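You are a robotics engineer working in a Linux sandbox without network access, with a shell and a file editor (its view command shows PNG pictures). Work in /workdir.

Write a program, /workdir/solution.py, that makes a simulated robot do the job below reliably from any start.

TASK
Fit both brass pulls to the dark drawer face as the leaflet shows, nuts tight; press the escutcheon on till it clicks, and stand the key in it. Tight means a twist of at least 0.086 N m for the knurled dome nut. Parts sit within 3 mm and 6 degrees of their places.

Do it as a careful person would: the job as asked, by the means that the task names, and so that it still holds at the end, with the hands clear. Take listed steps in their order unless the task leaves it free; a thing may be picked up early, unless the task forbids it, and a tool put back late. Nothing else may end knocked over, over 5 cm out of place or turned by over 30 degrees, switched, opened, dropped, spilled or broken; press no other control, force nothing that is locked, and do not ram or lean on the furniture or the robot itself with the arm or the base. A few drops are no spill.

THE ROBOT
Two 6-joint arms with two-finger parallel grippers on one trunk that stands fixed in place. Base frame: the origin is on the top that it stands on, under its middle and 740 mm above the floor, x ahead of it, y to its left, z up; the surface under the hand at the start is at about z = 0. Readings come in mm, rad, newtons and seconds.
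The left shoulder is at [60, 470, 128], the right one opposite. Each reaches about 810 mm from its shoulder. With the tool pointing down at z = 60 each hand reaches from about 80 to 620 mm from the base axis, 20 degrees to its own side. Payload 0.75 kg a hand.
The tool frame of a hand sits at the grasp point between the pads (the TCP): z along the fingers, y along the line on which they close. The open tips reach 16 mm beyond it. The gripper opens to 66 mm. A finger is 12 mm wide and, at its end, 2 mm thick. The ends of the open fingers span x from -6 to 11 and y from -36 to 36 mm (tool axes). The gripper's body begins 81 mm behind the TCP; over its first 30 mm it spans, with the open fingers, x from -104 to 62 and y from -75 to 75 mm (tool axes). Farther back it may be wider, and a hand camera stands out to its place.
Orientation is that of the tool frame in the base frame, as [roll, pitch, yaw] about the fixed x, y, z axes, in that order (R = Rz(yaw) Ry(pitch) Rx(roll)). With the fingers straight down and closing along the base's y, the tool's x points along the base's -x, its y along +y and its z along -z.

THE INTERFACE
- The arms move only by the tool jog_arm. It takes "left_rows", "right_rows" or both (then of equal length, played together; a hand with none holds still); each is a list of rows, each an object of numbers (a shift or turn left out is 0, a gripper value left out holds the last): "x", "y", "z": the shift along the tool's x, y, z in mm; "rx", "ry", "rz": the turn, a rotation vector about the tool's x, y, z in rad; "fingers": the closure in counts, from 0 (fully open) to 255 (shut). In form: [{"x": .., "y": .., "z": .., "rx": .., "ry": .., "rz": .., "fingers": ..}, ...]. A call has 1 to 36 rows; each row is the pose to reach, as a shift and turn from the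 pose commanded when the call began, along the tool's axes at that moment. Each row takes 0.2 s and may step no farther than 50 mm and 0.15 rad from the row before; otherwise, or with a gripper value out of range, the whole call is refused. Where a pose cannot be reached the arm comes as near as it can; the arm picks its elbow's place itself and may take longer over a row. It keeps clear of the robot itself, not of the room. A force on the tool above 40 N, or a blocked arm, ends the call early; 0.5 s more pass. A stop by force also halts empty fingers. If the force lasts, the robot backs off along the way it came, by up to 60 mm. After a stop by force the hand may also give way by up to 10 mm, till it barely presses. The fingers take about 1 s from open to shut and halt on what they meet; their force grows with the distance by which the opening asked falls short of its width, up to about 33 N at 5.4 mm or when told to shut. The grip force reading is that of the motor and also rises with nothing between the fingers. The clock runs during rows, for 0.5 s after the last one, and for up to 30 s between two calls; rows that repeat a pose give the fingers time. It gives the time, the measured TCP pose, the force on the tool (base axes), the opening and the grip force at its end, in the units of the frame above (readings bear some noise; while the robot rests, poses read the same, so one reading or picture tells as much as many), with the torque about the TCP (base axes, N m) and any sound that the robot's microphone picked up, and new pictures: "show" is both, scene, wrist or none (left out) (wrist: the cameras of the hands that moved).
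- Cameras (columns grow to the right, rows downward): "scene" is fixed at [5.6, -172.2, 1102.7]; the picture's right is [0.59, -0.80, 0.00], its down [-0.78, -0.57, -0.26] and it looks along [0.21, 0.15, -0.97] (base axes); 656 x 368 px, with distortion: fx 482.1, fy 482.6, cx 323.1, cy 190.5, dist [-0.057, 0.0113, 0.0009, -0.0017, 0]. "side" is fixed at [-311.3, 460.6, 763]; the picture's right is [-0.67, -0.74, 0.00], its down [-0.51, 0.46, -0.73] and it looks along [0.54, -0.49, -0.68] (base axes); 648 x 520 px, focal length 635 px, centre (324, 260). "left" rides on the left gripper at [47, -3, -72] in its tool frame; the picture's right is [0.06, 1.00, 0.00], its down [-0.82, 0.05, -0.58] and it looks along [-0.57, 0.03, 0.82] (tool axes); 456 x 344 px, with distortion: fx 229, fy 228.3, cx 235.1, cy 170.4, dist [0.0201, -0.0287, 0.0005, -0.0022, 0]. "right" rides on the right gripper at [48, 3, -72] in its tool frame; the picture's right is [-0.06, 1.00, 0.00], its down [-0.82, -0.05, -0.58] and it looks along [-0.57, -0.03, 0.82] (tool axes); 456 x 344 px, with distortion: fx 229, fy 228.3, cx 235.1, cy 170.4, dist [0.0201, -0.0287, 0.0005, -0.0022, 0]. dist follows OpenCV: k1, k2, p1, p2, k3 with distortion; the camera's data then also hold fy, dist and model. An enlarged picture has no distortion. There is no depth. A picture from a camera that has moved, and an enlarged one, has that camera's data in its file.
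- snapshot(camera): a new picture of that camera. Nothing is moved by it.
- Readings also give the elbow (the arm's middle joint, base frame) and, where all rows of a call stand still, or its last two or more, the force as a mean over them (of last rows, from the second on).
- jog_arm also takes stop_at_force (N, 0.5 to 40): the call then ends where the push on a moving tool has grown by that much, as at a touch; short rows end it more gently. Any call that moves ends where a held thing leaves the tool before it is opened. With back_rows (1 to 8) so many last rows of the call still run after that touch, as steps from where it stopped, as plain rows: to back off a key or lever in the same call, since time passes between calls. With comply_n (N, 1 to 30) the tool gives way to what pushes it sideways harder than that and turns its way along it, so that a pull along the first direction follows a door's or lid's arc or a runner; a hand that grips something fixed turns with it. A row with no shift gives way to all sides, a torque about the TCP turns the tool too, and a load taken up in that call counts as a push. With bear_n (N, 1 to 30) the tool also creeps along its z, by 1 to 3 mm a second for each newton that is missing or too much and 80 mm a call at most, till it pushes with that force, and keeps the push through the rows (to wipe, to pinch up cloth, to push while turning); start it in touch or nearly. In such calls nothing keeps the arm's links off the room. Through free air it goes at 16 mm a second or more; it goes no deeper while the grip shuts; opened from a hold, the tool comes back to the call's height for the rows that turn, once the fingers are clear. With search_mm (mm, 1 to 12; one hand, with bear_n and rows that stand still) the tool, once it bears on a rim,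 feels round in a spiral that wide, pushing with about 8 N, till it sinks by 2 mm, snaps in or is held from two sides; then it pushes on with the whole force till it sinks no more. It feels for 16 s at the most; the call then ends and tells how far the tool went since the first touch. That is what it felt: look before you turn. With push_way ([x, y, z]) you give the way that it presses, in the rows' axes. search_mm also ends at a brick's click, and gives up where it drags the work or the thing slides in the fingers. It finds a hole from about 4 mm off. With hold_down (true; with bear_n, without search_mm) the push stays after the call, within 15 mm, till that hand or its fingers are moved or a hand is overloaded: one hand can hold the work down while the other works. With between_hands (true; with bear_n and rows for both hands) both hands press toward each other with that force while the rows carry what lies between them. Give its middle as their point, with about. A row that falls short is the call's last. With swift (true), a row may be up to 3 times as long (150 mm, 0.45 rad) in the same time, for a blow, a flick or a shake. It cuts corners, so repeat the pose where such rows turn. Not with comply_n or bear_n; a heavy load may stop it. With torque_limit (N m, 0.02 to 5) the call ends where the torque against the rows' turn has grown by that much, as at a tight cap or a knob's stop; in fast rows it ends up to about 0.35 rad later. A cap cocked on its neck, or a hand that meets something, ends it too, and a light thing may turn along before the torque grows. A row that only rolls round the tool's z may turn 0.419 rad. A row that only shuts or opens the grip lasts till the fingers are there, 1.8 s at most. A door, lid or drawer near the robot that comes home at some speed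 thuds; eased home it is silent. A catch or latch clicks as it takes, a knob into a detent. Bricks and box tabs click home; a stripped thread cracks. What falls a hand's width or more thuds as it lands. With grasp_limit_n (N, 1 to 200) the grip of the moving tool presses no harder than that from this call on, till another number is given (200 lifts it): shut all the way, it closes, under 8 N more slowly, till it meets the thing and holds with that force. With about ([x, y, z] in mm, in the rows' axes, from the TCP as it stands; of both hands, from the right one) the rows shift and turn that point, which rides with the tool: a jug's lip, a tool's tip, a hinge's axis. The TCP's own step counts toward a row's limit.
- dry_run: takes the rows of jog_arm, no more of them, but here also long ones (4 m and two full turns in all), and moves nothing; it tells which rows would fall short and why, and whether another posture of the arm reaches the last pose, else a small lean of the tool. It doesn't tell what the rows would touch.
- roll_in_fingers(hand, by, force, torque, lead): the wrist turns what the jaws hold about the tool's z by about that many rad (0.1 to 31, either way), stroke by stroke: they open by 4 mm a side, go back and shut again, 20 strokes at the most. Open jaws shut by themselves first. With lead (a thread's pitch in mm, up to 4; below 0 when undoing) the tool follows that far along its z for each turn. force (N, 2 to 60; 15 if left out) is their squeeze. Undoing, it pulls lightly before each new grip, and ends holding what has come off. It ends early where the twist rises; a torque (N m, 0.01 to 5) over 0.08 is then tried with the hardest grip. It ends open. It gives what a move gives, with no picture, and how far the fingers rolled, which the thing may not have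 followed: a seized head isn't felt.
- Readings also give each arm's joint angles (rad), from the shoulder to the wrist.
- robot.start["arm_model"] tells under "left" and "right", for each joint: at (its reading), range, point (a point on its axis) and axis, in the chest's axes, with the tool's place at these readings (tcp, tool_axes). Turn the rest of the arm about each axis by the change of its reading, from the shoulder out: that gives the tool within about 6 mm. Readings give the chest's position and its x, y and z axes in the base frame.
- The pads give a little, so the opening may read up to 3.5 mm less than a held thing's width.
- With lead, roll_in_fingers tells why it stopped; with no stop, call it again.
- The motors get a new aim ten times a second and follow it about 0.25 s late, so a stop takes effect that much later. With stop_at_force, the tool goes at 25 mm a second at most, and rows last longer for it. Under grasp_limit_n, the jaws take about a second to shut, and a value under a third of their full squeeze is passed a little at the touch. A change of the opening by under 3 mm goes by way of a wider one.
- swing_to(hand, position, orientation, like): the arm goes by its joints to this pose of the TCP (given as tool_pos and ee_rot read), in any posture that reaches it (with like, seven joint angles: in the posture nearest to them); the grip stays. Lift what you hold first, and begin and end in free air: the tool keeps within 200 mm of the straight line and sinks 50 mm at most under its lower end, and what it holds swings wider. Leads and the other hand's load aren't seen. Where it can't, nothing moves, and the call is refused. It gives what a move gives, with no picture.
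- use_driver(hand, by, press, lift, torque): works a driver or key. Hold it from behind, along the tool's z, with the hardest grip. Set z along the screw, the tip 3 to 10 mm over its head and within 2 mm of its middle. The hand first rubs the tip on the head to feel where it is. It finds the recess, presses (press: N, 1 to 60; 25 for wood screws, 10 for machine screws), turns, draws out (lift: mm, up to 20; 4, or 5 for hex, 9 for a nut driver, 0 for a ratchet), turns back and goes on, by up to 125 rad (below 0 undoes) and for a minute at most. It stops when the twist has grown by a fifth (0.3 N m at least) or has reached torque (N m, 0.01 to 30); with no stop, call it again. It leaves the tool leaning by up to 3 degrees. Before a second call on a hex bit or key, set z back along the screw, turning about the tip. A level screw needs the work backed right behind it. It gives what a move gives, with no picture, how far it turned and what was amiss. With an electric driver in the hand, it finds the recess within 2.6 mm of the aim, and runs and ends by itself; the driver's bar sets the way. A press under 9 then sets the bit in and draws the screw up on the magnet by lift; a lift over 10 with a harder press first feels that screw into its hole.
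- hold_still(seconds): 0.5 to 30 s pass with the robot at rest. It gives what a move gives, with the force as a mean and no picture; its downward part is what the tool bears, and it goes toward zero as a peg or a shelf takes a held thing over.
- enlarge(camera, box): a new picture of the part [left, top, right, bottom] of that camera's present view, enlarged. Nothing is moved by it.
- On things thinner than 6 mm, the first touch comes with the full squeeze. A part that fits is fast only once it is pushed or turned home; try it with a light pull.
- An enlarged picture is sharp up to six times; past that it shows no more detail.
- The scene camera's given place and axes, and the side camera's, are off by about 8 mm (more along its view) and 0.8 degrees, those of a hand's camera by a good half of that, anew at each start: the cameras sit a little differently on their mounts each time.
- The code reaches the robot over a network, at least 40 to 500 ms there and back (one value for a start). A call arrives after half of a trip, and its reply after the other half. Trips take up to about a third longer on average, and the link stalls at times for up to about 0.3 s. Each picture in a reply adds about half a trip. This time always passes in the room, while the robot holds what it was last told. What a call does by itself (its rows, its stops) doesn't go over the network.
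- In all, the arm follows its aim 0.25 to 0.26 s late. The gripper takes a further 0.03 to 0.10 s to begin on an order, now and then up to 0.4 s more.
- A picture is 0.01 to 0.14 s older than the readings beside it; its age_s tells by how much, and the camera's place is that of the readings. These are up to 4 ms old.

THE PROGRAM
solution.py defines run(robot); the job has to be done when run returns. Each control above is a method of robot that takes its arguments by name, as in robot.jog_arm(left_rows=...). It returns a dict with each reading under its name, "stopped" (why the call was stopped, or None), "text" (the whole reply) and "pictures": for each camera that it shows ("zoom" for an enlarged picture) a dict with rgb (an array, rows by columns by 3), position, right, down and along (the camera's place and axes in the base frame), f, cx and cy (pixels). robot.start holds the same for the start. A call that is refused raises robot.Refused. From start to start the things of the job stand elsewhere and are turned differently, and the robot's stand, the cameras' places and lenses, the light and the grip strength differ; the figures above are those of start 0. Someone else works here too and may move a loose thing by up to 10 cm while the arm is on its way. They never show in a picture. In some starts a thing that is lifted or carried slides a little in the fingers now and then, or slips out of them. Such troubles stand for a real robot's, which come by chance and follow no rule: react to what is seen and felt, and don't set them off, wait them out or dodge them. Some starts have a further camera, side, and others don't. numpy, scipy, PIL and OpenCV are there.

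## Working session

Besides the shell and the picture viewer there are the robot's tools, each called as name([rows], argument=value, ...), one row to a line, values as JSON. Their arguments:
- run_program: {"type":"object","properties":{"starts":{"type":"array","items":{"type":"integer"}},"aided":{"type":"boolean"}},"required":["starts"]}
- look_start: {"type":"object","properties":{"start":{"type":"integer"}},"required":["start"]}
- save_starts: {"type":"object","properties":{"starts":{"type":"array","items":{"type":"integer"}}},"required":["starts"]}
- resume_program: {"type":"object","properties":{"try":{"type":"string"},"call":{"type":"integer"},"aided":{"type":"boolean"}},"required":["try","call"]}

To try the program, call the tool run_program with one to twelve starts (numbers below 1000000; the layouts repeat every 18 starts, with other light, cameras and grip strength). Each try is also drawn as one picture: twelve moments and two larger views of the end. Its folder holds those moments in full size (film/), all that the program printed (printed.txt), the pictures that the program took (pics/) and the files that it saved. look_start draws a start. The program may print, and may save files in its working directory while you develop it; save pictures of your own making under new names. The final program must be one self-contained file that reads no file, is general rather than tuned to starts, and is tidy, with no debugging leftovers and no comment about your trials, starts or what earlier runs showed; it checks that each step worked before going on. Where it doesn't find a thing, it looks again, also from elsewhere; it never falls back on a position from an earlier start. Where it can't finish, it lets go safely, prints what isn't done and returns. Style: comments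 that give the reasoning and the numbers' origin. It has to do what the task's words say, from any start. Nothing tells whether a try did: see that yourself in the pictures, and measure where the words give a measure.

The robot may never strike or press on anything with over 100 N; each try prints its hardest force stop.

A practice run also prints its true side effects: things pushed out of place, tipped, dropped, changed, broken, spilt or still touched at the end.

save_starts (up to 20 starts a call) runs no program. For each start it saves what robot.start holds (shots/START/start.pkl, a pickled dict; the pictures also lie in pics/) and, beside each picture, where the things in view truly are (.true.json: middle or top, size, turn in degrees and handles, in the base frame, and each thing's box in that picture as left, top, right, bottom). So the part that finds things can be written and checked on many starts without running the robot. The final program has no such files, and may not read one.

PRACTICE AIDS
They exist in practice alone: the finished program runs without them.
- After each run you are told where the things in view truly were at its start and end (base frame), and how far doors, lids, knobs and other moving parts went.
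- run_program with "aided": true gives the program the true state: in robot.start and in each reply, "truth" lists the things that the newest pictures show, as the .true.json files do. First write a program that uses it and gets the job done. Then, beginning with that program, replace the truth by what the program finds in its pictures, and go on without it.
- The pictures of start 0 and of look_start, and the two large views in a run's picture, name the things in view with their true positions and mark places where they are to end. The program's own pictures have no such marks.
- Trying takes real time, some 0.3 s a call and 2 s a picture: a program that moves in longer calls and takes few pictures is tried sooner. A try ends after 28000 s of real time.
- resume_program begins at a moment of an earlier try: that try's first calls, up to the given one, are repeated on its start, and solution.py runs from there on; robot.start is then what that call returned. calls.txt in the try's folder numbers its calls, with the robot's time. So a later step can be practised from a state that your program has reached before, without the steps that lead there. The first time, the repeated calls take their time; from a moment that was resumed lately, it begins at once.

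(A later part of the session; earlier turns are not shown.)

```bash
cd /workdir && cat src/80_job.py src/90_fitting.py
```

```text
# ---------------------------------------------------------------- knowing the bench

# Poses for the survey, as for fanned(). Between them the two hands see the whole bench.
# They stay above anything on it, and the upper arm never leans back toward the wall.
SWEEP = [(15, 330, 240, 12), (8, 450, 235, 10), (40, 460, 235, 10), (68, 450, 225, 10),
         (58, 320, 240, 12), (75, 230, 260, 25), (96, 258, 255, 16), (0, 230, 260, 25)]
PARKED = (5, 300, 240, 10)
# Calibration views of the studs, as (wrist roll, tilt, distance). Most are close to the
# postures used in fitting; the tilted and far ones tell the joints' errors apart.
STUDIES = [(0, 0, 170), (0, 0.3, 230), (1.2, -0.25, 180), (1.2, 0, 170), (2.5, 0, 175), (1.6, 0.3, 260),
           (0, -0.3, 200), (-1.2, 0, 170), (-1.6, 0.3, 240), (-2.5, 0, 175)]


class Bench:
    """The two arms, the drawer face and the loose things, as far as they are known."""

    def __init__(self, robot):
        self.arms = [Arm(robot, "left"), Arm(robot, "right")]
        self.room = Room(self.arms)
        self.face = None
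        self.things = []
        self.fitted = []        # (kind, pose) of the parts on the drawer face

    def park(self, arm):
        if length(arm.tool.p - fanned(arm, *PARKED).p) > 30:
            self.room.go(arm, fanned(arm, *PARKED), rest=0)

    def use(self, arm):
        """Only one arm is ever over the middle of the bench."""
        for other in self.arms:
            if other is not arm:
                self.park(other)
        return arm

    def refurnish(self):
        self.room.furnish([(thing.place, thing.radius, thing.height) for thing in self.things])

    def sweep(self, arm, shift=0.0):
        """The survey's pictures from one hand, with the headings shifted by some degrees."""
        views = []
        self.use(arm).grip(WIDEST)
        for heading, *rest in SWEEP:
            pose = fanned(arm, heading + shift, *rest)
            if self.room.admits(arm, pose):
                self.room.go(arm, pose)
                views.append(arm.look())
        return views

    def study(self, arm):
        """Wide and enlarged pictures of the studs that the arm can work on."""
        places = [self.face((x, 4, 10)) for x in (-105, 105)]
        places = [place for place in places if length((place - arm.shoulder)[:2]) < 610]
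        views = []
        self.use(arm)
        for n, (roll, tilt, distance) in enumerate(STUDIES):
            for place in np.roll(places, n, axis=0):
                heading = angle_about(UP, X_AXIS, place - arm.shoulder)
                pose = sighting_pose(arm, place, heading + roll, tilt, distance)
                if self.room.admits(arm, pose):
                    self.room.go(arm, pose)
                    views += [arm.look(), arm.look(place, 130)]
                    break
        return views

    def learn(self):
        """Surveys the bench, and calibrates both arms against the drawer face."""
        for arm in self.arms:
            arm.anchor()
            self.park(arm)
        survey = {arm: self.sweep(arm) for arm in self.arms}
        fingers = {arm: fit_mount(arm, survey[arm]) for arm in self.arms}
        for arm in self.arms:
            balance_colours(arm, survey[arm])
        everything = sum(survey.values(), [])
        self.face, _ = calibrate(self.arms, survey, fingers, rough_face(everything), [None])
        self.room.chart(everything, self.face)
        self.things = sightings(everything, self.room)
        self.refurnish()
        views = {arm: survey[arm] + self.study(arm) for arm in self.arms[::-1]}
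        self.face, misfit = calibrate(self.arms, views, fingers, self.face, [None, 6, 4, 3, 2])
        if misfit > 1:
            raise Trouble("the pictures of the drawer face do not agree with one another")
        self.room.chart(everything, self.face)
        self.take_stock(everything)
        self.room.open |= self.room.board       # from now on, a part might fall there

    def fixed_brass(self):
        """Points on the studs, the escutcheon's pins and the parts that are fitted."""
        pins = [KEYHOLE + (x, 0, z) for x in (-16, 16) for z in (1, PIN_HEIGHT)]
        return np.concatenate([self.face(np.r_[pins, *(STUDS + UP * z for z in range(2, 22, 3))])]
                              + [pose(kind.shape.cloud) for kind, pose in self.fitted])

    def screened(self, view):
        """The view with that brass left out, as it would merge with a loose part's."""
        mask = np.zeros(view.hidden.shape, np.uint8)
        points = self.fixed_brass()
        for pixel, reach in zip(view.pixels(points), np.linalg.norm(points - view.camera.p, axis=1)):
            cv2.circle(mask, np.int32(pixel).tolist(), int(3.8 * view.lens[0, 0] / reach) + 2, 1, -1)
        view.hidden = view.hidden | (mask > 0)
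        return view

    def look(self, arm, point=None, size=0.0, metal="brass"):
        view = arm.look(point, size)
        return self.screened(view) if metal == "brass" else view

    def take_stock(self, views):
        self.things = sightings([self.screened(view) for view in views], self.room)
        self.refurnish()
        # Gloves and stains can pass for steel, and would be given the tall key's berth.
        for thing in sorted(self.things, key=lambda thing: -thing.size):
            if thing.metal == "steel" and thing in self.things:
                if any(other.kind is KEY for other in self.things):
                    self.things.remove(thing)
                else:
                    self.examine(thing)
        self.refurnish()

    def survey(self):
        """Looks the whole bench over again, from other places than before."""
        shift = DICE.uniform(-8, 8)
        self.take_stock([view for arm in self.arms for view in self.sweep(arm, shift)])

    def approach(self, thing, tilt):
        """Takes the nearest arm that can see the thing to one viewpoint; gives both."""
        for arm in sorted(self.arms, key=lambda arm: length(arm.shoulder - thing.place)):
            poses = viewpoints(self.room, arm, thing.place, thing.size, tilt)
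            if poses:
                if self.use(arm).gap < WIDEST - 3:
                    arm.grip(WIDEST)
                self.room.go(arm, poses[0])
                return arm, poses[1]
        raise Trouble("neither arm can get a view of it")

    def sighted(self, arm, thing):
        """The thing as the hand sees it now, or None. It may have been moved by 10 cm."""
        others = [other for other in self.things if other is not thing]
        near = [seen for seen in sightings([self.look(arm)], self.room)
                if seen.metal == thing.metal and length(seen.place - thing.place) < 130
                and not any(other.covers(seen) for other in others)]
        return min(near, key=lambda seen: length(seen.place - thing.place) - seen.size / 2, default=None)

    def examine(self, thing):
        """Finds out from close by what a thing is and how it lies; gives it, or None."""
        seen, part = thing, None
        for tilt in (0.25 if thing.metal == "steel" else 0.1, 0.4, -0.15):
            arm, second = self.approach(seen, tilt)
            expected, seen = seen.place, self.sighted(arm, thing)
            if seen is None:
                if not thing.kind:
                    break
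                seen = thing
            elif length(seen.place - expected) < 35:
                field = max(seen.size + 35, 70)
                views = [self.look(arm, seen.place, field)]
                self.room.go(arm, second)
                views.append(self.look(arm, seen.place, field))
                score, kind, pose = identify([kind for kind in HOLDS if seen.may_be(kind)],
                                             views, seen.place, self.face)
                if score > 0.7:
                    part = Thing.known(kind, bit_to_slot(pose, views) if kind is KEY else pose, views)
                    part.next = thing.next
                    break
        self.things = [other for other in self.things if other is not thing and not (part and part.covers(other))]
        self.things += [part] if part else []
        self.refurnish()
        return part

    def find(self, kind):
        """A loose part of that kind, with its pose known.

        The one farthest to the side comes first: those in the middle, which either arm
        can take, are best kept for the seats that are left over."""
        for attempt in range(3):
            while True:
                likely = [thing for thing in self.things if thing.may_be(kind)]
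                # A bail's thin wire may have shown in pieces only.
                likely = likely or [thing for thing in self.things if not thing.kind and thing.metal == kind.metal]
                if not likely:
                    break
                thing = max(likely, key=lambda thing: abs(thing.place[1]) + 1000 * thing.next)
                if thing.pose:
                    return thing
                self.examine(thing)
            if attempt < 2:
                self.survey()
        raise Missing(f"no {kind.name} is to be found")


# ---------------------------------------------------------------- fitting

KEY_DEPTH = 18.0         # of the keyhole
# Each kind's seats in the drawer face's axes, in the leaflet's order. The bail's wire
# lies on the plate, the collar's neck stands on the plate, and the nut on the collar.
SEATS = {PLATE: [(-105, 4, 0), (105, 4, 0)], BAIL: [(-105, 4, 4), (105, 4, 4)],
         COLLAR: STUDS + 2 * UP, NUT: STUDS + 14.5 * UP,
         ESCUTCHEON: [KEYHOLE], KEY: [KEYHOLE - KEY_DEPTH * UP]}
# Where to aim next when a part stands on its stud, along the tool's x and y. The holes
# leave about a millimetre, and one picture tells the tool's x less well than its y.
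NUDGES = [(0, 0), (0, 0), (1, 0), (-1, 0), (0, 1), (0, -1),
          (0, 0), (1, 1), (-1, -1), (1, -1), (-1, 1), (2, 0), (-2, 0)]
# The wrist's own friction reads up to 0.155 N m, so this leaves at least 0.115 on the nut.
TIGHT_READING = 0.27


class Fitter(Bench):
    """Carries the parts to the drawer face and fits them."""

    def __init__(self, robot):
        super().__init__(robot)
        self.carried = None     # (arm, kind, the part's pose in the tool frame)

    # -- carrying

    def carry(self, arm, kind, held):
        self.carried = arm, kind, held
        arm.load = held(thinned(kind.shape.cloud, 40))

    def let_go(self, arm, gap):
        self.carried, arm.load = None, np.zeros((0, 3))
        arm.relax()
        arm.grip(gap)

    def rise(self, arm):
        self.room.go(arm, self.room.perch(arm, arm.tool.raised(30)))

    def pick(self, arm, thing, tool):
        """Takes a part with the planned grip; gives its pose in the tool frame."""
        kind, hold = thing.kind, HOLDS[thing.kind]
        planned, pose, thing.pose = tool.inverse() @ thing.pose, thing.pose, None
        self.use(arm).grip(hold.opening)
        self.room.go(arm, self.room.perch(arm, tool.raised(35)))
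        # A last look, in the very posture of the grip and with the hand that takes it.
        view = self.look(arm, thing.place, thing.size + 40)
        pose = refined(kind, pose, [view], [4, 4, 0.7, 0.01, 0.01, 0.05], [5, 3, 1.5, 0.8])
        if agreement(kind, pose, [view]) < 0.6:
            raise Trouble(f"the {kind.name} is not where it was seen")
        tool = pose @ planned.inverse()
        arm.move(tool.raised(12), step=15, rest=0)
        arm.settle(tool, hold.point, 4, within=0.6)
        # Most grips reach down to the ground, which the fingertips are to touch.
        grounded = kind is not KEY and tool(finger_points(0, [0]))[:, 2].min() < kind.lowest(pose) + 1.5
        arm.sink(arm.over(tool, hold.point) + 1.5 * grounded, hold.point)
        held = arm.tool.inverse() @ pose
        held.p[1] = planned.p[1]        # the pads centre it
        arm.grip(0)
        if not hold.holds(arm.gap):
            gap = arm.gap
            self.let_go(arm, hold.opening)
            raise Trouble(f"the fingers shut to {gap} mm, which is not a {kind.name}")
        self.things.remove(thing)
        self.refurnish()
        self.carry(arm, kind, held)
        arm.move(arm.tool.raised(20), step=8, rest=0)
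        return held

    def check_grip(self, arm, kind):
        if not HOLDS[kind].holds(arm.gap):
            raise Trouble(f"the {kind.name} has slipped in the fingers")

    def put(self, arm, kind, held, tool):
        """Sets the carried part down on the bench; gives it as a loose thing."""
        hold = HOLDS[kind]
        self.room.go(arm, tool.raised(14), rest=0)
        self.check_grip(arm, kind)
        arm.move(tool.raised(5), step=5)
        arm.sink(arm.over(tool, hold.point) + 5, hold.point)
        pose = arm.tool @ held
        self.let_go(arm, hold.opening)
        thing = Thing.known(kind, fallen(kind, tool @ held).moved((pose.p - (tool @ held).p) * (1, 1, 0)))
        if not is_square(held):
            thing.pose = None           # it may have rolled or fallen otherwise
        self.things.append(thing)
        self.refurnish()
        self.rise(arm)
        return thing

    def showing(self, arm, kind, held, seat):
        """A pose near the seat at which the held part stands out from what lies below it."""
        there = seating(arm, kind, held, seat)
        if kind is KEY:     # over the strip of bare wood in front of the escutcheon
            return there.moved(self.face.R @ (0, -40, KEY_DEPTH + 25) + 25 * there.R[:, 0] * (1, 1, 0))
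        brass = np.concatenate([thinned(self.fixed_brass(), 1500)] + [thing.points[::4] for thing in self.things])
        options = []
        for shift in np.r_[[(0, 0)], ring(0, 0, 40, 8), ring(0, 0, 80, 8)]:
            pose = self.room.perch(arm, there.moved((*shift, 35)))
            camera = pose @ arm.mount
            miss = miss_of(kind.shape, pose @ held, camera, unit((brass - camera.p) @ camera.R))
            options.append((np.sum(np.abs(miss) < 7) / 5 + length(shift) / 40 + 30 * (not arm.reaches(pose)), pose))
        return min(options, key=lambda option: option[0])[1]

    def measure_held(self, arm, kind, held, seat):
        """How the part now sits in the fingers, as its pose in the tool frame."""
        self.room.go(arm, self.showing(arm, kind, held, seat))
        self.check_grip(arm, kind)
        view = self.look(arm, (arm.tool @ held)(kind.middle), 1.3 * kind.size + 10, kind.metal)
        score, pose = in_hand(kind, arm.tool @ held, view, arm.tool.R, HOLDS[kind].tips)
        if score < 0.6:
            raise Trouble(f"the {kind.name} has shifted in the fingers")
        self.carry(arm, kind, arm.tool.inverse() @ pose)
        return self.carried[2]

    # -- putting on

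    def thread(self, arm, kind, held, seat):
        """Starts a part on its studs or pins, or in its hole; gives (held, tool seated)."""
        hold = HOLDS[kind]
        for nudge in NUDGES:
            afresh = nudge == (0, 0) or kind is KEY
            if afresh:
                held = self.measure_held(arm, kind, held, seat)
            tool = seating(arm, kind, held, seat)
            tool = tool.moved(tool.R @ (*nudge, 0) * (1, 1, 0))
            entry = tool.raised(hold.entry)
            if afresh:
                self.room.go(arm, entry.raised(10), rest=0)
            arm.settle(entry, held.p, 2.5)
            self.check_grip(arm, kind)
            if self.goes_on(arm, kind, held, entry):
                return held, tool
            arm.sink(arm.over(entry, held.p) - 4.5, held.p)
        raise Trouble(f"the {kind.name} does not go on")

    def goes_on(self, arm, kind, held, entry):
        """Lowers the part past its entry, and tells whether it went.

        The command goes 7 mm below the first touch. If the part stands on something,
        that makes a push of only some newtons, and the tool reads 1 to 3 mm lower."""
        arm.sink(9.5, held.p)
        if kind is NUT:
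            return self.catches_thread(arm, held)
        if kind is BAIL:        # it has only 4 mm to go, so the picture has to tell
            return True
        if arm.over(entry, held.p) > -3.5:
            return False
        if kind is ESCUTCHEON:
            return True
        arm.sink(5, held.p)
        return arm.over(entry, held.p) < -7.5

    def mount(self, arm, kind, held, seat):
        """Puts the carried part on its seat and checks that it stays there."""
        hold = HOLDS[kind]
        arm.heard = ""
        held, tool = self.thread(arm, kind, held, seat)
        if kind is NUT:
            return self.screw(arm, tool(held.p) + (STUD_HEIGHT - 14.5) * UP)
        if hold.entry > 10:
            arm.move(tool.raised(3), step=5, rest=0)
        arm.sink(arm.over(tool, held.p) + 6, held.p)
        if arm.over(tool, held.p) > 4.5:
            raise Trouble(f"the {kind.name} sticks above its seat")
        self.let_go(arm, hold.release)
        thing = Thing.known(kind, seat)
        thing.pose = None
        self.things.append(thing)       # a loose thing again, unless it passes the check
        if kind is COLLAR:
            # Brass on brass shows no outline, so the fingers feel that it is there.
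            arm.grip(0)
            gap = arm.gap
            arm.grip(hold.release)
            if not hold.holds(gap):
                raise Trouble("the collar is not down on its stud")
        if kind is ESCUTCHEON:
            self.press(arm, seat, tool.R)
        self.rise(arm)
        if kind is not COLLAR:
            self.check_seat(arm, kind, seat)
        self.things.remove(thing)

    def check_seat(self, arm, kind, seat):
        arm.grip(WIDEST)
        view = self.look(arm, seat(kind.middle), kind.size + 30, kind.metal)
        pose = refined(kind, seat, [view], [3, 3, 0.1, 0.005, 0.005, 0.1], [4, 2, 1])
        # The key has play in the keyhole, so its bow may stand well aside.
        allowed = 6 if kind is KEY else 2.5
        if (agreement(kind, pose, [view]) < 0.55 or length(pose.p - seat.p) > allowed
                or abs(wrap(pose.yaw - seat.yaw)) > allowed / 30):
            raise Trouble(f"the {kind.name} does not lie on its seat")

    def press(self, arm, seat, axes):
        """Presses the escutcheon with both fingertips, between its pins, till it clicks."""
        point = HOLDS[ESCUTCHEON].point
        tool = placed(axes, point, seat((0, 0, 1.6)))
        arm.move(tool.raised(15), step=8, rest=0)
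        arm.grip(14)
        arm.settle(tool, point, 6, within=1.0)
        # The arm gives about 1 mm to the newton, so these are some 8 to 22 N.
        for depth in (14, 16, 22):
            if "snap" not in arm.heard:
                arm.sink(depth, point)
        arm.relax()
        if "snap" not in arm.heard:
            raise Trouble("the escutcheon has not clicked")

    # -- the nuts

    def catches_thread(self, arm, held):
        """Gives the nut on its stud one stroke, and tries it with a light pull."""
        arm.roll(NUT_SWING - arm.q[5])
        height = arm.tool(held.p)[2]
        arm.sink(-6, held.p)
        if arm.tool(held.p)[2] - height < 2.5:
            return True
        arm.sink(-8, held.p)
        arm.roll(-NUT_SWING - arm.q[5])
        return False

    def screw(self, arm, top):
        """Runs a nut down the stud whose top is given, and tightens it.

        It sinks 4.5 mm in five turns. The fingertips stay 3.5 mm under the stud's top,
        where they have the knurl all the way and clear the collar."""
        hold = HOLDS[NUT]
        heading = angle_about(UP, X_AXIS, top - arm.shoulder)
        tool = placed(hand_axes(heading + NUT_SWING, 0), hold.point, top - 3.5 * UP)
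        for _ in range(12):
            self.let_go(arm, hold.release)
            arm.sink(-3, hold.point)
            arm.roll(-NUT_SWING - arm.q[5])
            arm.settle(tool, hold.point, 0.5, within=0.7)
            arm.grip(0)
            if not hold.holds(arm.gap):
                self.let_go(arm, hold.release)
                self.stale = True
                raise Trouble("the nut is no longer on its stud")
            if arm.roll(NUT_SWING - arm.q[5], 0.3, torque_limit=0.1) and self.tightens(arm):
                self.let_go(arm, hold.release)
                self.rise(arm)
                arm.anchor()
                return
        self.let_go(arm, hold.release)
        raise Missing("a nut does not come tight")

    def tightens(self, arm):
        """Turns on in small steps till the twist reads tight; it grows by 0.33 N m a radian."""
        for _ in range(9):
            if arm.twist > TIGHT_READING:
                return True
            if arm.aim[5] > HIGHEST[5]:
                break
            arm.roll(0.15)
        return False

    # -- the whole job

    def recover(self):
        """After trouble: sets down what is carried, frees the hands, and looks for what is lost."""
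        if self.carried:
            arm, kind, held = self.carried
            if HOLDS[kind].holds(arm.gap):
                self.rise(arm)
                _, _, tool = resting_plan(self.room, self.arms, kind, [(0, arm, held)], self.seats[kind])
                self.put(arm, kind, held, tool).pose = None
            else:
                self.let_go(arm, HOLDS[kind].opening)
                self.stale = True
        for arm in self.arms:
            if self.room.margins(arm, arm.q)[0] < 15:
                self.rise(arm)
            arm.anchor()
        if self.stale:
            self.survey()
            self.stale = False

    def advance(self, kind):
        """Takes one such part a step on: to its seat, or else to a better place on the bench."""
        thing = self.find(kind)
        ways = ways_to_take(self.room, self.arms, thing, square_grips)
        plan = direct_plan(self.room, thing, ways, self.seats[kind])
        if plan:
            _, arm, tool, seat = plan
            self.mount(arm, kind, self.pick(arm, thing, tool), seat)
            self.seats[kind].remove(seat)
            self.fitted.append((kind, seat))
            self.refurnish()
        else:
            ways = ways or ways_to_take(self.room, self.arms, thing, tipped_grips)
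            choices = [(cost, arm, tool.inverse() @ thing.pose) for cost, arm, tool in ways]
            arm, index, place = resting_plan(self.room, self.arms, kind, choices, self.seats[kind])
            self.put(arm, kind, self.pick(arm, thing, ways[index][2]), place).next = True

    def fit_all(self, kind):
        troubled = False
        for _ in range(12 + 6 * len(self.seats[kind])):
            try:
                if troubled:
                    self.recover()
                troubled = False
                self.advance(kind)
            except Missing:
                raise
            except Trouble as trouble:
                print(f"Trying again, as {trouble}.")
                troubled = True
            if not self.seats[kind]:
                return
        raise Trouble(f"a {kind.name} could not be fitted")

    def work(self):
        self.learn()
        self.stale = False
        self.seats = {kind: [self.face.moved(self.face.R @ at) for at in places] for kind, places in SEATS.items()}
        for kind in SEATS:
            self.fit_all(kind)


def run(robot):
    fitter = Fitter(robot)
    fitter.work()
    for arm in fitter.arms:
        fitter.park(arm)
```

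```bash
cd /workdir && cat src/20_view.py src/65_finding.py
```

```text
# ---------------------------------------------------------------- pictures

class View:
    """One picture: its lens, its colours sorted by material, and where it was taken."""

    def __init__(self, picture, camera, joints=None, balance=(1, 1, 1)):
        self.camera, self.joints = camera, joints
        self.rgb = picture["rgb"].astype(np.float32)
        self.size = np.array(self.rgb.shape[1::-1])
        # The given centre counts from the picture's corner, pixels from their middles.
        self.lens = np.array([[picture["f"], 0, picture["cx"] - 0.5],
                              [0, picture.get("fy", picture["f"]), picture["cy"] - 0.5],
                              [0, 0, 1]])
        self.dist = np.array(picture.get("dist", np.zeros(5)), float)
        self.zoom = picture["f"] / 229
        self.hidden = np.zeros(self.rgb.shape[:2], bool)      # behind the fingers
        self.outlines = {}
        self.sort_colours(balance)

    def sort_colours(self, balance):
        """Sorts the pixels by material; balance undoes the camera's colour cast."""
        r, g, b = cv2.split(cv2.GaussianBlur(self.rgb, (0, 0), 0.8) * np.float32(balance))
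        top = np.maximum(np.maximum(r, g), b)
        self.light = (r + g + b) / 3
        # Yellowness reads about 0.4 on brass, 0.22 on bare wood, 0.18 on the drawer
        # face. Highlights on brass wash out, but nothing else is both so bright and warm.
        self.yellow = (np.minimum(r, g) - b) / (top + 15)
        self.core = (self.yellow > 0.3) | ((g > 205) & (self.yellow > 0.08))
        # Colours blur, so the rim of brass lies halfway between it and what is beside it.
        beside = cv2.erode(self.yellow, np.ones((9, 9)))
        self.brass = self.core | (grown(self.core, 3) & (self.yellow > (beside + 0.42) / 2))
        # Red over green reads about 0.38 on the drawer face, 0.17 on brass and trays.
        self.red = ((r - g) / (top + 15) > 0.28) & (g - b > 0.08 * r) & (r > 40)
        # Red over blue reads -0.15 on the bench, 0 on paper and steel, 0.3 on the trays.
        self.warm = (r - b) / (top + 15)
        self.bench = (self.warm < -0.07) & (b > 60)
        self.brown = (self.warm > 0.17) & ~self.red & ~self.brass
        self.grey = (self.warm > -0.07) & (self.warm < 0.15)

    def pixels(self, points, camera=None):
        """Where points appear; those behind the camera come out far off the picture."""
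        camera = camera or self.camera
        local = (np.asarray(points, float) - camera.p) @ camera.R
        depth = np.maximum(local[..., 2], 1e-3)
        x, y = local[..., 0] / depth, local[..., 1] / depth
        k1, k2, p1, p2 = self.dist[:4]
        rr = np.minimum(x * x + y * y, 2.0)       # the lens model ends at the corners
        gain = 1 + k1 * rr + k2 * rr * rr
        u = x * gain + 2 * p1 * x * y + p2 * (rr + 2 * x * x)
        v = y * gain + p1 * (rr + 2 * y * y) + 2 * p2 * x * y
        found = np.stack([u, v], -1) * self.lens[[0, 1], [0, 1]] + self.lens[:2, 2]
        return np.where(local[..., 2:] > 5, np.clip(found, -1e4, 1e4), -1e4)

    def local_rays(self, pixels):
        """Unit rays through pixels, in the camera's axes."""
        if len(pixels) == 0:
            return np.zeros((0, 3))
        flat = cv2.undistortPoints(np.asarray(pixels, float).reshape(-1, 1, 2),
                                   self.lens, self.dist).reshape(-1, 2)
        return unit(np.c_[flat, np.ones(len(flat))])

    def rays(self, pixels):
        return self.local_rays(pixels) @ self.camera.R.T

    def ground(self, pixels, height):
        """Where the rays through pixels come down to that height."""
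        rays = self.rays(pixels)
        reach = (height - self.camera.p[2]) / np.minimum(rays[:, 2], -1e-3)
        return self.camera.p + rays * reach[:, None]

    def sample(self, image, pixels):
        """The image's values at pixels, and whether each is in plain view."""
        pixels = np.asarray(pixels)
        column, row = np.moveaxis(np.clip(np.rint(pixels), 0, self.size - 1).astype(int), -1, 0)
        inside = ((pixels > 1) & (pixels < self.size - 2)).all(-1)
        return image[row, column], inside & ~self.hidden[row, column]

    def sharpen(self, points, normals, reach=3, image=None):
        """Slides points along their normals to where the colour changes fastest.

        Gives the new points, to a fraction of a pixel, and which of them are in
        plain view and on a real edge."""
        if len(points) == 0:
            return points, np.zeros(0, bool)
        image = self.rgb if image is None else image
        steps = np.arange(-reach - 0.5, reach + 1.01, 0.5)
        lines = (points[:, None] + steps[:, None] * normals[:, None]).astype(np.float32)
        profile = cv2.remap(image, lines, None, cv2.INTER_LINEAR).reshape(len(points), len(steps), -1)
        change = unit(profile[:, -2:].mean(1) - profile[:, :2].mean(1))
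        slope = np.einsum("nkc,nc->nk", profile[:, 2:] - profile[:, :-2], change)
        peak = np.clip(slope.argmax(1), 1, slope.shape[1] - 2)
        near = np.abs(np.arange(slope.shape[1]) - peak[:, None]) <= 3
        weight = np.maximum(slope - 0.4 * slope.max(1, keepdims=True), 0) * near
        shift = (weight * steps[1:-1]).sum(1) / np.maximum(weight.sum(1), 1e-6)
        plain = self.sample(self.hidden, lines[:, [0, -1]])[1].all(1)
        return points + shift[:, None] * normals, plain & (slope.max(1) > 3)

    def outline(self, mask, reach=3, image=None):
        """The picture's edges along a mask's rim; colour alone is blurred over two pixels."""
        mask = mask.astype(np.uint8)
        loops = [c[:, 0] for c in cv2.findContours(mask, cv2.RETR_LIST, cv2.CHAIN_APPROX_NONE)[0]
                 if len(c) >= 12]
        if not loops:
            return np.zeros((0, 2))
        points = thinned(np.concatenate(loops), 3000)
        down, right = np.gradient(cv2.GaussianBlur(mask.astype(np.float32), (0, 0), 1.5))
        normals = -unit(np.c_[right[points[:, 1], points[:, 0]], down[points[:, 1], points[:, 0]]])
        points, good = self.sharpen(points, normals, reach, image)
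        return points[good]

    @cached_property
    def steel(self):
        """Grey, less the thin grey seams where the bench's blue blurs into brown."""
        return opened(self.grey, 1 + 2 * int(min(self.zoom, 2)))

    @cached_property
    def faint_brass(self):
        """Brass in a wide picture, where a wire is too thin to show its full colour."""
        stands_out = cv2.morphologyEx(self.yellow, cv2.MORPH_TOPHAT, np.ones((11, 11)))
        return self.brass | ((stands_out > 0.2) & (self.yellow > 0.1))

    @cached_property
    def dim(self):
        """Steel, and also where it mirrors the ground: in its hue, but half as bright."""
        ground = cv2.morphologyEx(self.light, cv2.MORPH_CLOSE, np.ones((2 * int(10 * self.zoom) + 1,) * 2))
        return self.steel | (self.light < 0.78 * ground)

    def mask(self, metal):
        return getattr(self, metal)

    def edges(self, metal):
        if metal not in self.outlines:
            self.outlines[metal] = self.outline(closed(self.mask(metal), 3 if self.zoom < 3 else 5),
                                                2 if self.zoom < 1.5 else 3)
        return self.outlines[metal]


def opened(mask, size):
    return cv2.morphologyEx(mask.astype(np.uint8), cv2.MORPH_OPEN, np.ones((size, size))) > 0


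def closed(mask, size):
    return cv2.morphologyEx(mask.astype(np.uint8), cv2.MORPH_CLOSE, np.ones((size, size))) > 0


def grown(mask, pixels):
    disc = cv2.getStructuringElement(cv2.MORPH_ELLIPSE, (2 * int(pixels) + 1,) * 2)
    return cv2.dilate(mask.astype(np.uint8), disc) > 0


def patches(mask, least):
    """The mask's connected patches of at least so many pixels, as (column, row) lists."""
    count, labels, stats, _ = cv2.connectedComponentsWithStats(mask.astype(np.uint8))
    return [np.argwhere(labels == n)[:, ::-1] for n in range(1, count)
            if stats[n, cv2.CC_STAT_AREA] >= least]


def thinned(items, most):
    """At most so many of the items, evenly spread."""
    return items[np.linspace(0, len(items) - 1, min(most, len(items))).astype(int)]


def line_distance(points, corners):
    """Distance of plane points from a chain of corners; positive on the chain's left."""
    start, along = corners[:-1], np.diff(corners, axis=0)
    offset = points[:, None] - start
    part = np.clip((offset * along).sum(-1) / np.maximum((along ** 2).sum(-1), 1e-12), 0, 1)
    gap = np.linalg.norm(offset - part[..., None] * along, axis=-1)
    side = along[:, 0] * offset[..., 1] - along[:, 1] * offset[..., 0]
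    nearest = np.arange(len(points)), gap.argmin(1)
    return gap[nearest] * np.sign(side[nearest])


# ---------------------------------------------------------------- finding parts

class Thing:
    """Something loose: at first only a patch of metal, after a close look a known part."""

    def __init__(self, metal, points):
        self.metal, self.points = metal, thinned(points, 200)
        centre, radius = cv2.minEnclosingCircle(np.float32(points[:, :2]))
        self.place, self.size = np.r_[centre, points[:, 2].mean()], 2 * radius
        # The room that it takes. The key stands in a block 30 mm square.
        self.radius = max(radius + 4, 22 * (metal == "steel"))
        self.height = 72.0 if metal == "steel" else self.place[2] + (6 if self.size < 28 else 20)
        self.kind, self.pose, self.views = None, None, []
        self.next = False       # whether it is already on its way

    @classmethod
    def known(cls, kind, pose, views=()):
        thing = cls(kind.metal, pose(kind.shine(pose.R[2]).cloud))
        thing.kind, thing.pose, thing.views = kind, pose, list(views)
        thing.height = pose(kind.shape.cloud)[:, 2].max() + 2
        return thing

    def may_be(self, kind):
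        """A patch may show only a piece of a part, or be smeared by parallax."""
        if self.kind:
            return self.kind is kind
        return self.metal == kind.metal and (kind is KEY or 0.45 * kind.size < self.size < 1.5 * kind.size + 8)

    def covers(self, other):
        """Whether most of the other lies within a centimetre of it, as parallax may put it."""
        gaps = np.linalg.norm(other.points[:, None, :2] - self.points[:, :2], axis=2).min(1)
        return self.metal == other.metal and np.median(gaps) < 10


def metal_patches(view):
    """(metal, the height at which it is likely to lie, pixels) in a wide picture."""
    for patch in patches(closed(view.faint_brass & ~view.hidden, 3), 25):
        yield "brass", 10.0, patch
    # Steel is grey like paper and stains, but the key alone stands over brown wood.
    for patch in patches(view.steel & ~view.hidden, 25):
        around = thinned(patch, 100)[:, None] + ring(0, 0, 5, 8)
        brown, plain = view.sample(view.brown, around)
        beside = plain & ~view.sample(view.grey, around)[0]
        if len(patch) < 1000 and beside.any() and brown[beside].mean() > 0.8:
            yield "steel", 55.0, patch


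def sightings(views, room):
    """The loose things in the survey's pictures, each from its best picture."""
    found = []
    for view in views:
        border = grown(view.hidden, 3)
        border[:3] = border[-3:] = border[:, :3] = border[:, -3:] = True
        for metal, height, patch in metal_patches(view):
            if room.at(room.board, view.ground([patch.mean(0)], FACE_HEIGHT))[0]:
                height += FACE_HEIGHT - 4
            thing = Thing(metal, view.ground(patch, height))
            steepness = -unit(thing.place - view.camera.p)[2]
            if (steepness > 0.55 and 8 < thing.size < 220 and room.at(room.open, thing.place)
                    and room.in_sight(view.camera.p, thing.place, room.fixed)):
                found.append((steepness - border[patch[:, 1], patch[:, 0]].any(), thing))
    things = []
    for _, thing in sorted(found, key=lambda item: -item[0]):
        if not any(other.covers(thing) for other in things):
            things.append(thing)
    return things


def rough_poses(kind, views, place):
    """The likeliest poses of such a part near a place, for each way up that it may lie.

    The pictures are laid on level planes, where they coincide at the part's own
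    height, and its silhouettes are slid over them."""
    cell, silhouettes = kind.silhouettes
    slack = int(25 / cell)
    steps = np.arange(-slack - len(silhouettes[0]) // 2, slack + len(silhouettes[0]) // 2 + 1) * cell
    plane = np.stack(np.meshgrid(steps + place[0], steps + place[1], [0.0], indexing="ij"), -1)[:, :, 0]
    best = [(-1.0, None)] * len(silhouettes)
    for height in np.arange(max(place[2] - 15, 2), place[2] + 18, 4):
        shown = [view.sample(view.mask(kind.metal), view.pixels(plane + UP * height)) for view in views]
        seen = sum(plain for _, plain in shown)
        laid = np.float32(sum((metal - 0.5) * plain for metal, plain in shown) / np.maximum(seen, 1))
        for n, (axes, silhouette) in enumerate(zip(kind.attitudes, silhouettes)):
            _, match, _, (column, row) = cv2.minMaxLoc(cv2.matchTemplate(laid, silhouette, cv2.TM_CCORR))
            if match > best[n][0]:
                middle = np.r_[place[:2] + (np.array([row, column]) - slack) * cell, height]
                best[n] = match, Pose(axes, middle - axes @ middle_of(kind.shine(axes[2])))
    best.sort(key=lambda item: -item[0])
    poses = [pose for match, pose in best if match > max(0.6 * best[0][0], 0.2)]
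    return sum(([pose for pose in poses if abs(pose.tilt - tilt) < 0.1][:3]
                for tilt in {round(pose.tilt, 2) for pose in poses}), [])


def floors_under(kind, pose, views, face):
    """The heights that a small part may rest at, by the colour round it."""
    if np.all(np.abs(face.inverse()(pose.p)[:2]) < FACE_HALF) and pose.p[2] > 25:
        return [FACE_HEIGHT]
    around = pose(kind.middle) + np.c_[ring(0, 0, kind.size / 2 + 3), np.full(24, -6)]
    shown = [view.sample(view.brown, view.pixels(around)) for view in views]
    brown = np.concatenate([value[plain] for value, plain in shown] + [[0.5]]).mean()
    return [0.0] * bool(brown < 0.75) + [TRAY_HEIGHT, REST_HEIGHT] * bool(brown > 0.25)


def identify(kinds, views, place, face):
    """(score, kind, pose) for the part near a place; the score is that of agreement()."""
    def rated(kind, pose):
        if not kind.round:
            lean = 0.06 if kind is KEY else 0.2
            pose = refined(kind, pose, views, [4, 4, 4, lean, lean, 0.2], [5, 3, 2, 1, 0.7])
            return agreement(kind, pose, views), kind, pose
        # Round parts lie square, but may have any heading.
        pose = refined(kind, pose, views, [3, 3, 3, 0.02, 0.02, 0.3], [3, 1.5, 0.8])
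        # From above, a collar on its head differs only in being 5 mm lower.
        afloat = np.abs(kind.lowest(pose) - np.array(floors_under(kind, pose, views, face))).min()
        doubt = 0.05 * max(afloat - 1.5, 0) + 0.08 * (0.3 < pose.tilt < 1.2)     # leaning is rare
        return agreement(kind, pose, views) - doubt, kind, pose

    found = [rated(kind, pose) for kind in kinds for pose in rough_poses(kind, views, place)]
    score, kind, pose = max(found, key=lambda item: item[0], default=(0.0, None, None))
    if kind in (PLATE, BAIL, ESCUTCHEON) and score < 0.85:
        # One that leans on a tray's edge is too far from level for the fit to get there.
        middle = pose(kind.middle)
        leaning = [turn(np.r_[way, 0]) @ turn(UP * pose.yaw) for way in ring(0, 0, 0.4, 6)]
        found += [rated(kind, Pose(axes, middle - axes @ kind.middle)) for axes in leaning]
    return max(found, key=lambda item: item[0], default=(0.0, None, None))


def bit_to_slot(pose, views):
    """The key's pose with the bit on the side where the block's top shows the dark slot."""
    def light(side):
        points = pose([(0, side * y, 17) for y in (5, 6.5, 8)])
        return max(view.sample(view.light, view.pixels(points))[0].mean() for view in views)

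    return pose if light(-1) < light(1) else pose @ level(0, 0, 0, np.pi)


def in_hand(kind, pose, view, axes, pivot):
    """(score, pose) of a held part that is about at that pose; axes are the tool's.

    The pads fix it across their faces, but it may slide and turn between them."""
    if kind is not KEY:
        turning = [0.01, 0.03, 0.001] if kind.round else [0.02, 0.04, 0.05]
        pose = refined(kind, pose, [view], [2.5, 1, 1.5] + turning, [4, 2, 1, 0.7], axes, pivot)
        return agreement(kind, pose, [view]), pose
    # Held by two points of its bow, the key swings easily and may have gone far.
    fits = []
    for swing in (-0.24, -0.12, 0, 0.12, 0.24):
        R = turn(axes[:, 1] * swing) @ pose.R
        fit = Pose(R, pose(pivot) - R @ pivot)
        for reaches in ([5, 3, 2], [2, 1, 0.7]):
            fit = refined(WHOLE_KEY, fit, [view], [2, 0.7, 1.5, 0.06, 0.1, 0.08], reaches, axes, pivot)
        fits.append((agreement(WHOLE_KEY, fit, [view]), fit))
    return max(fits, key=lambda item: item[0])
```

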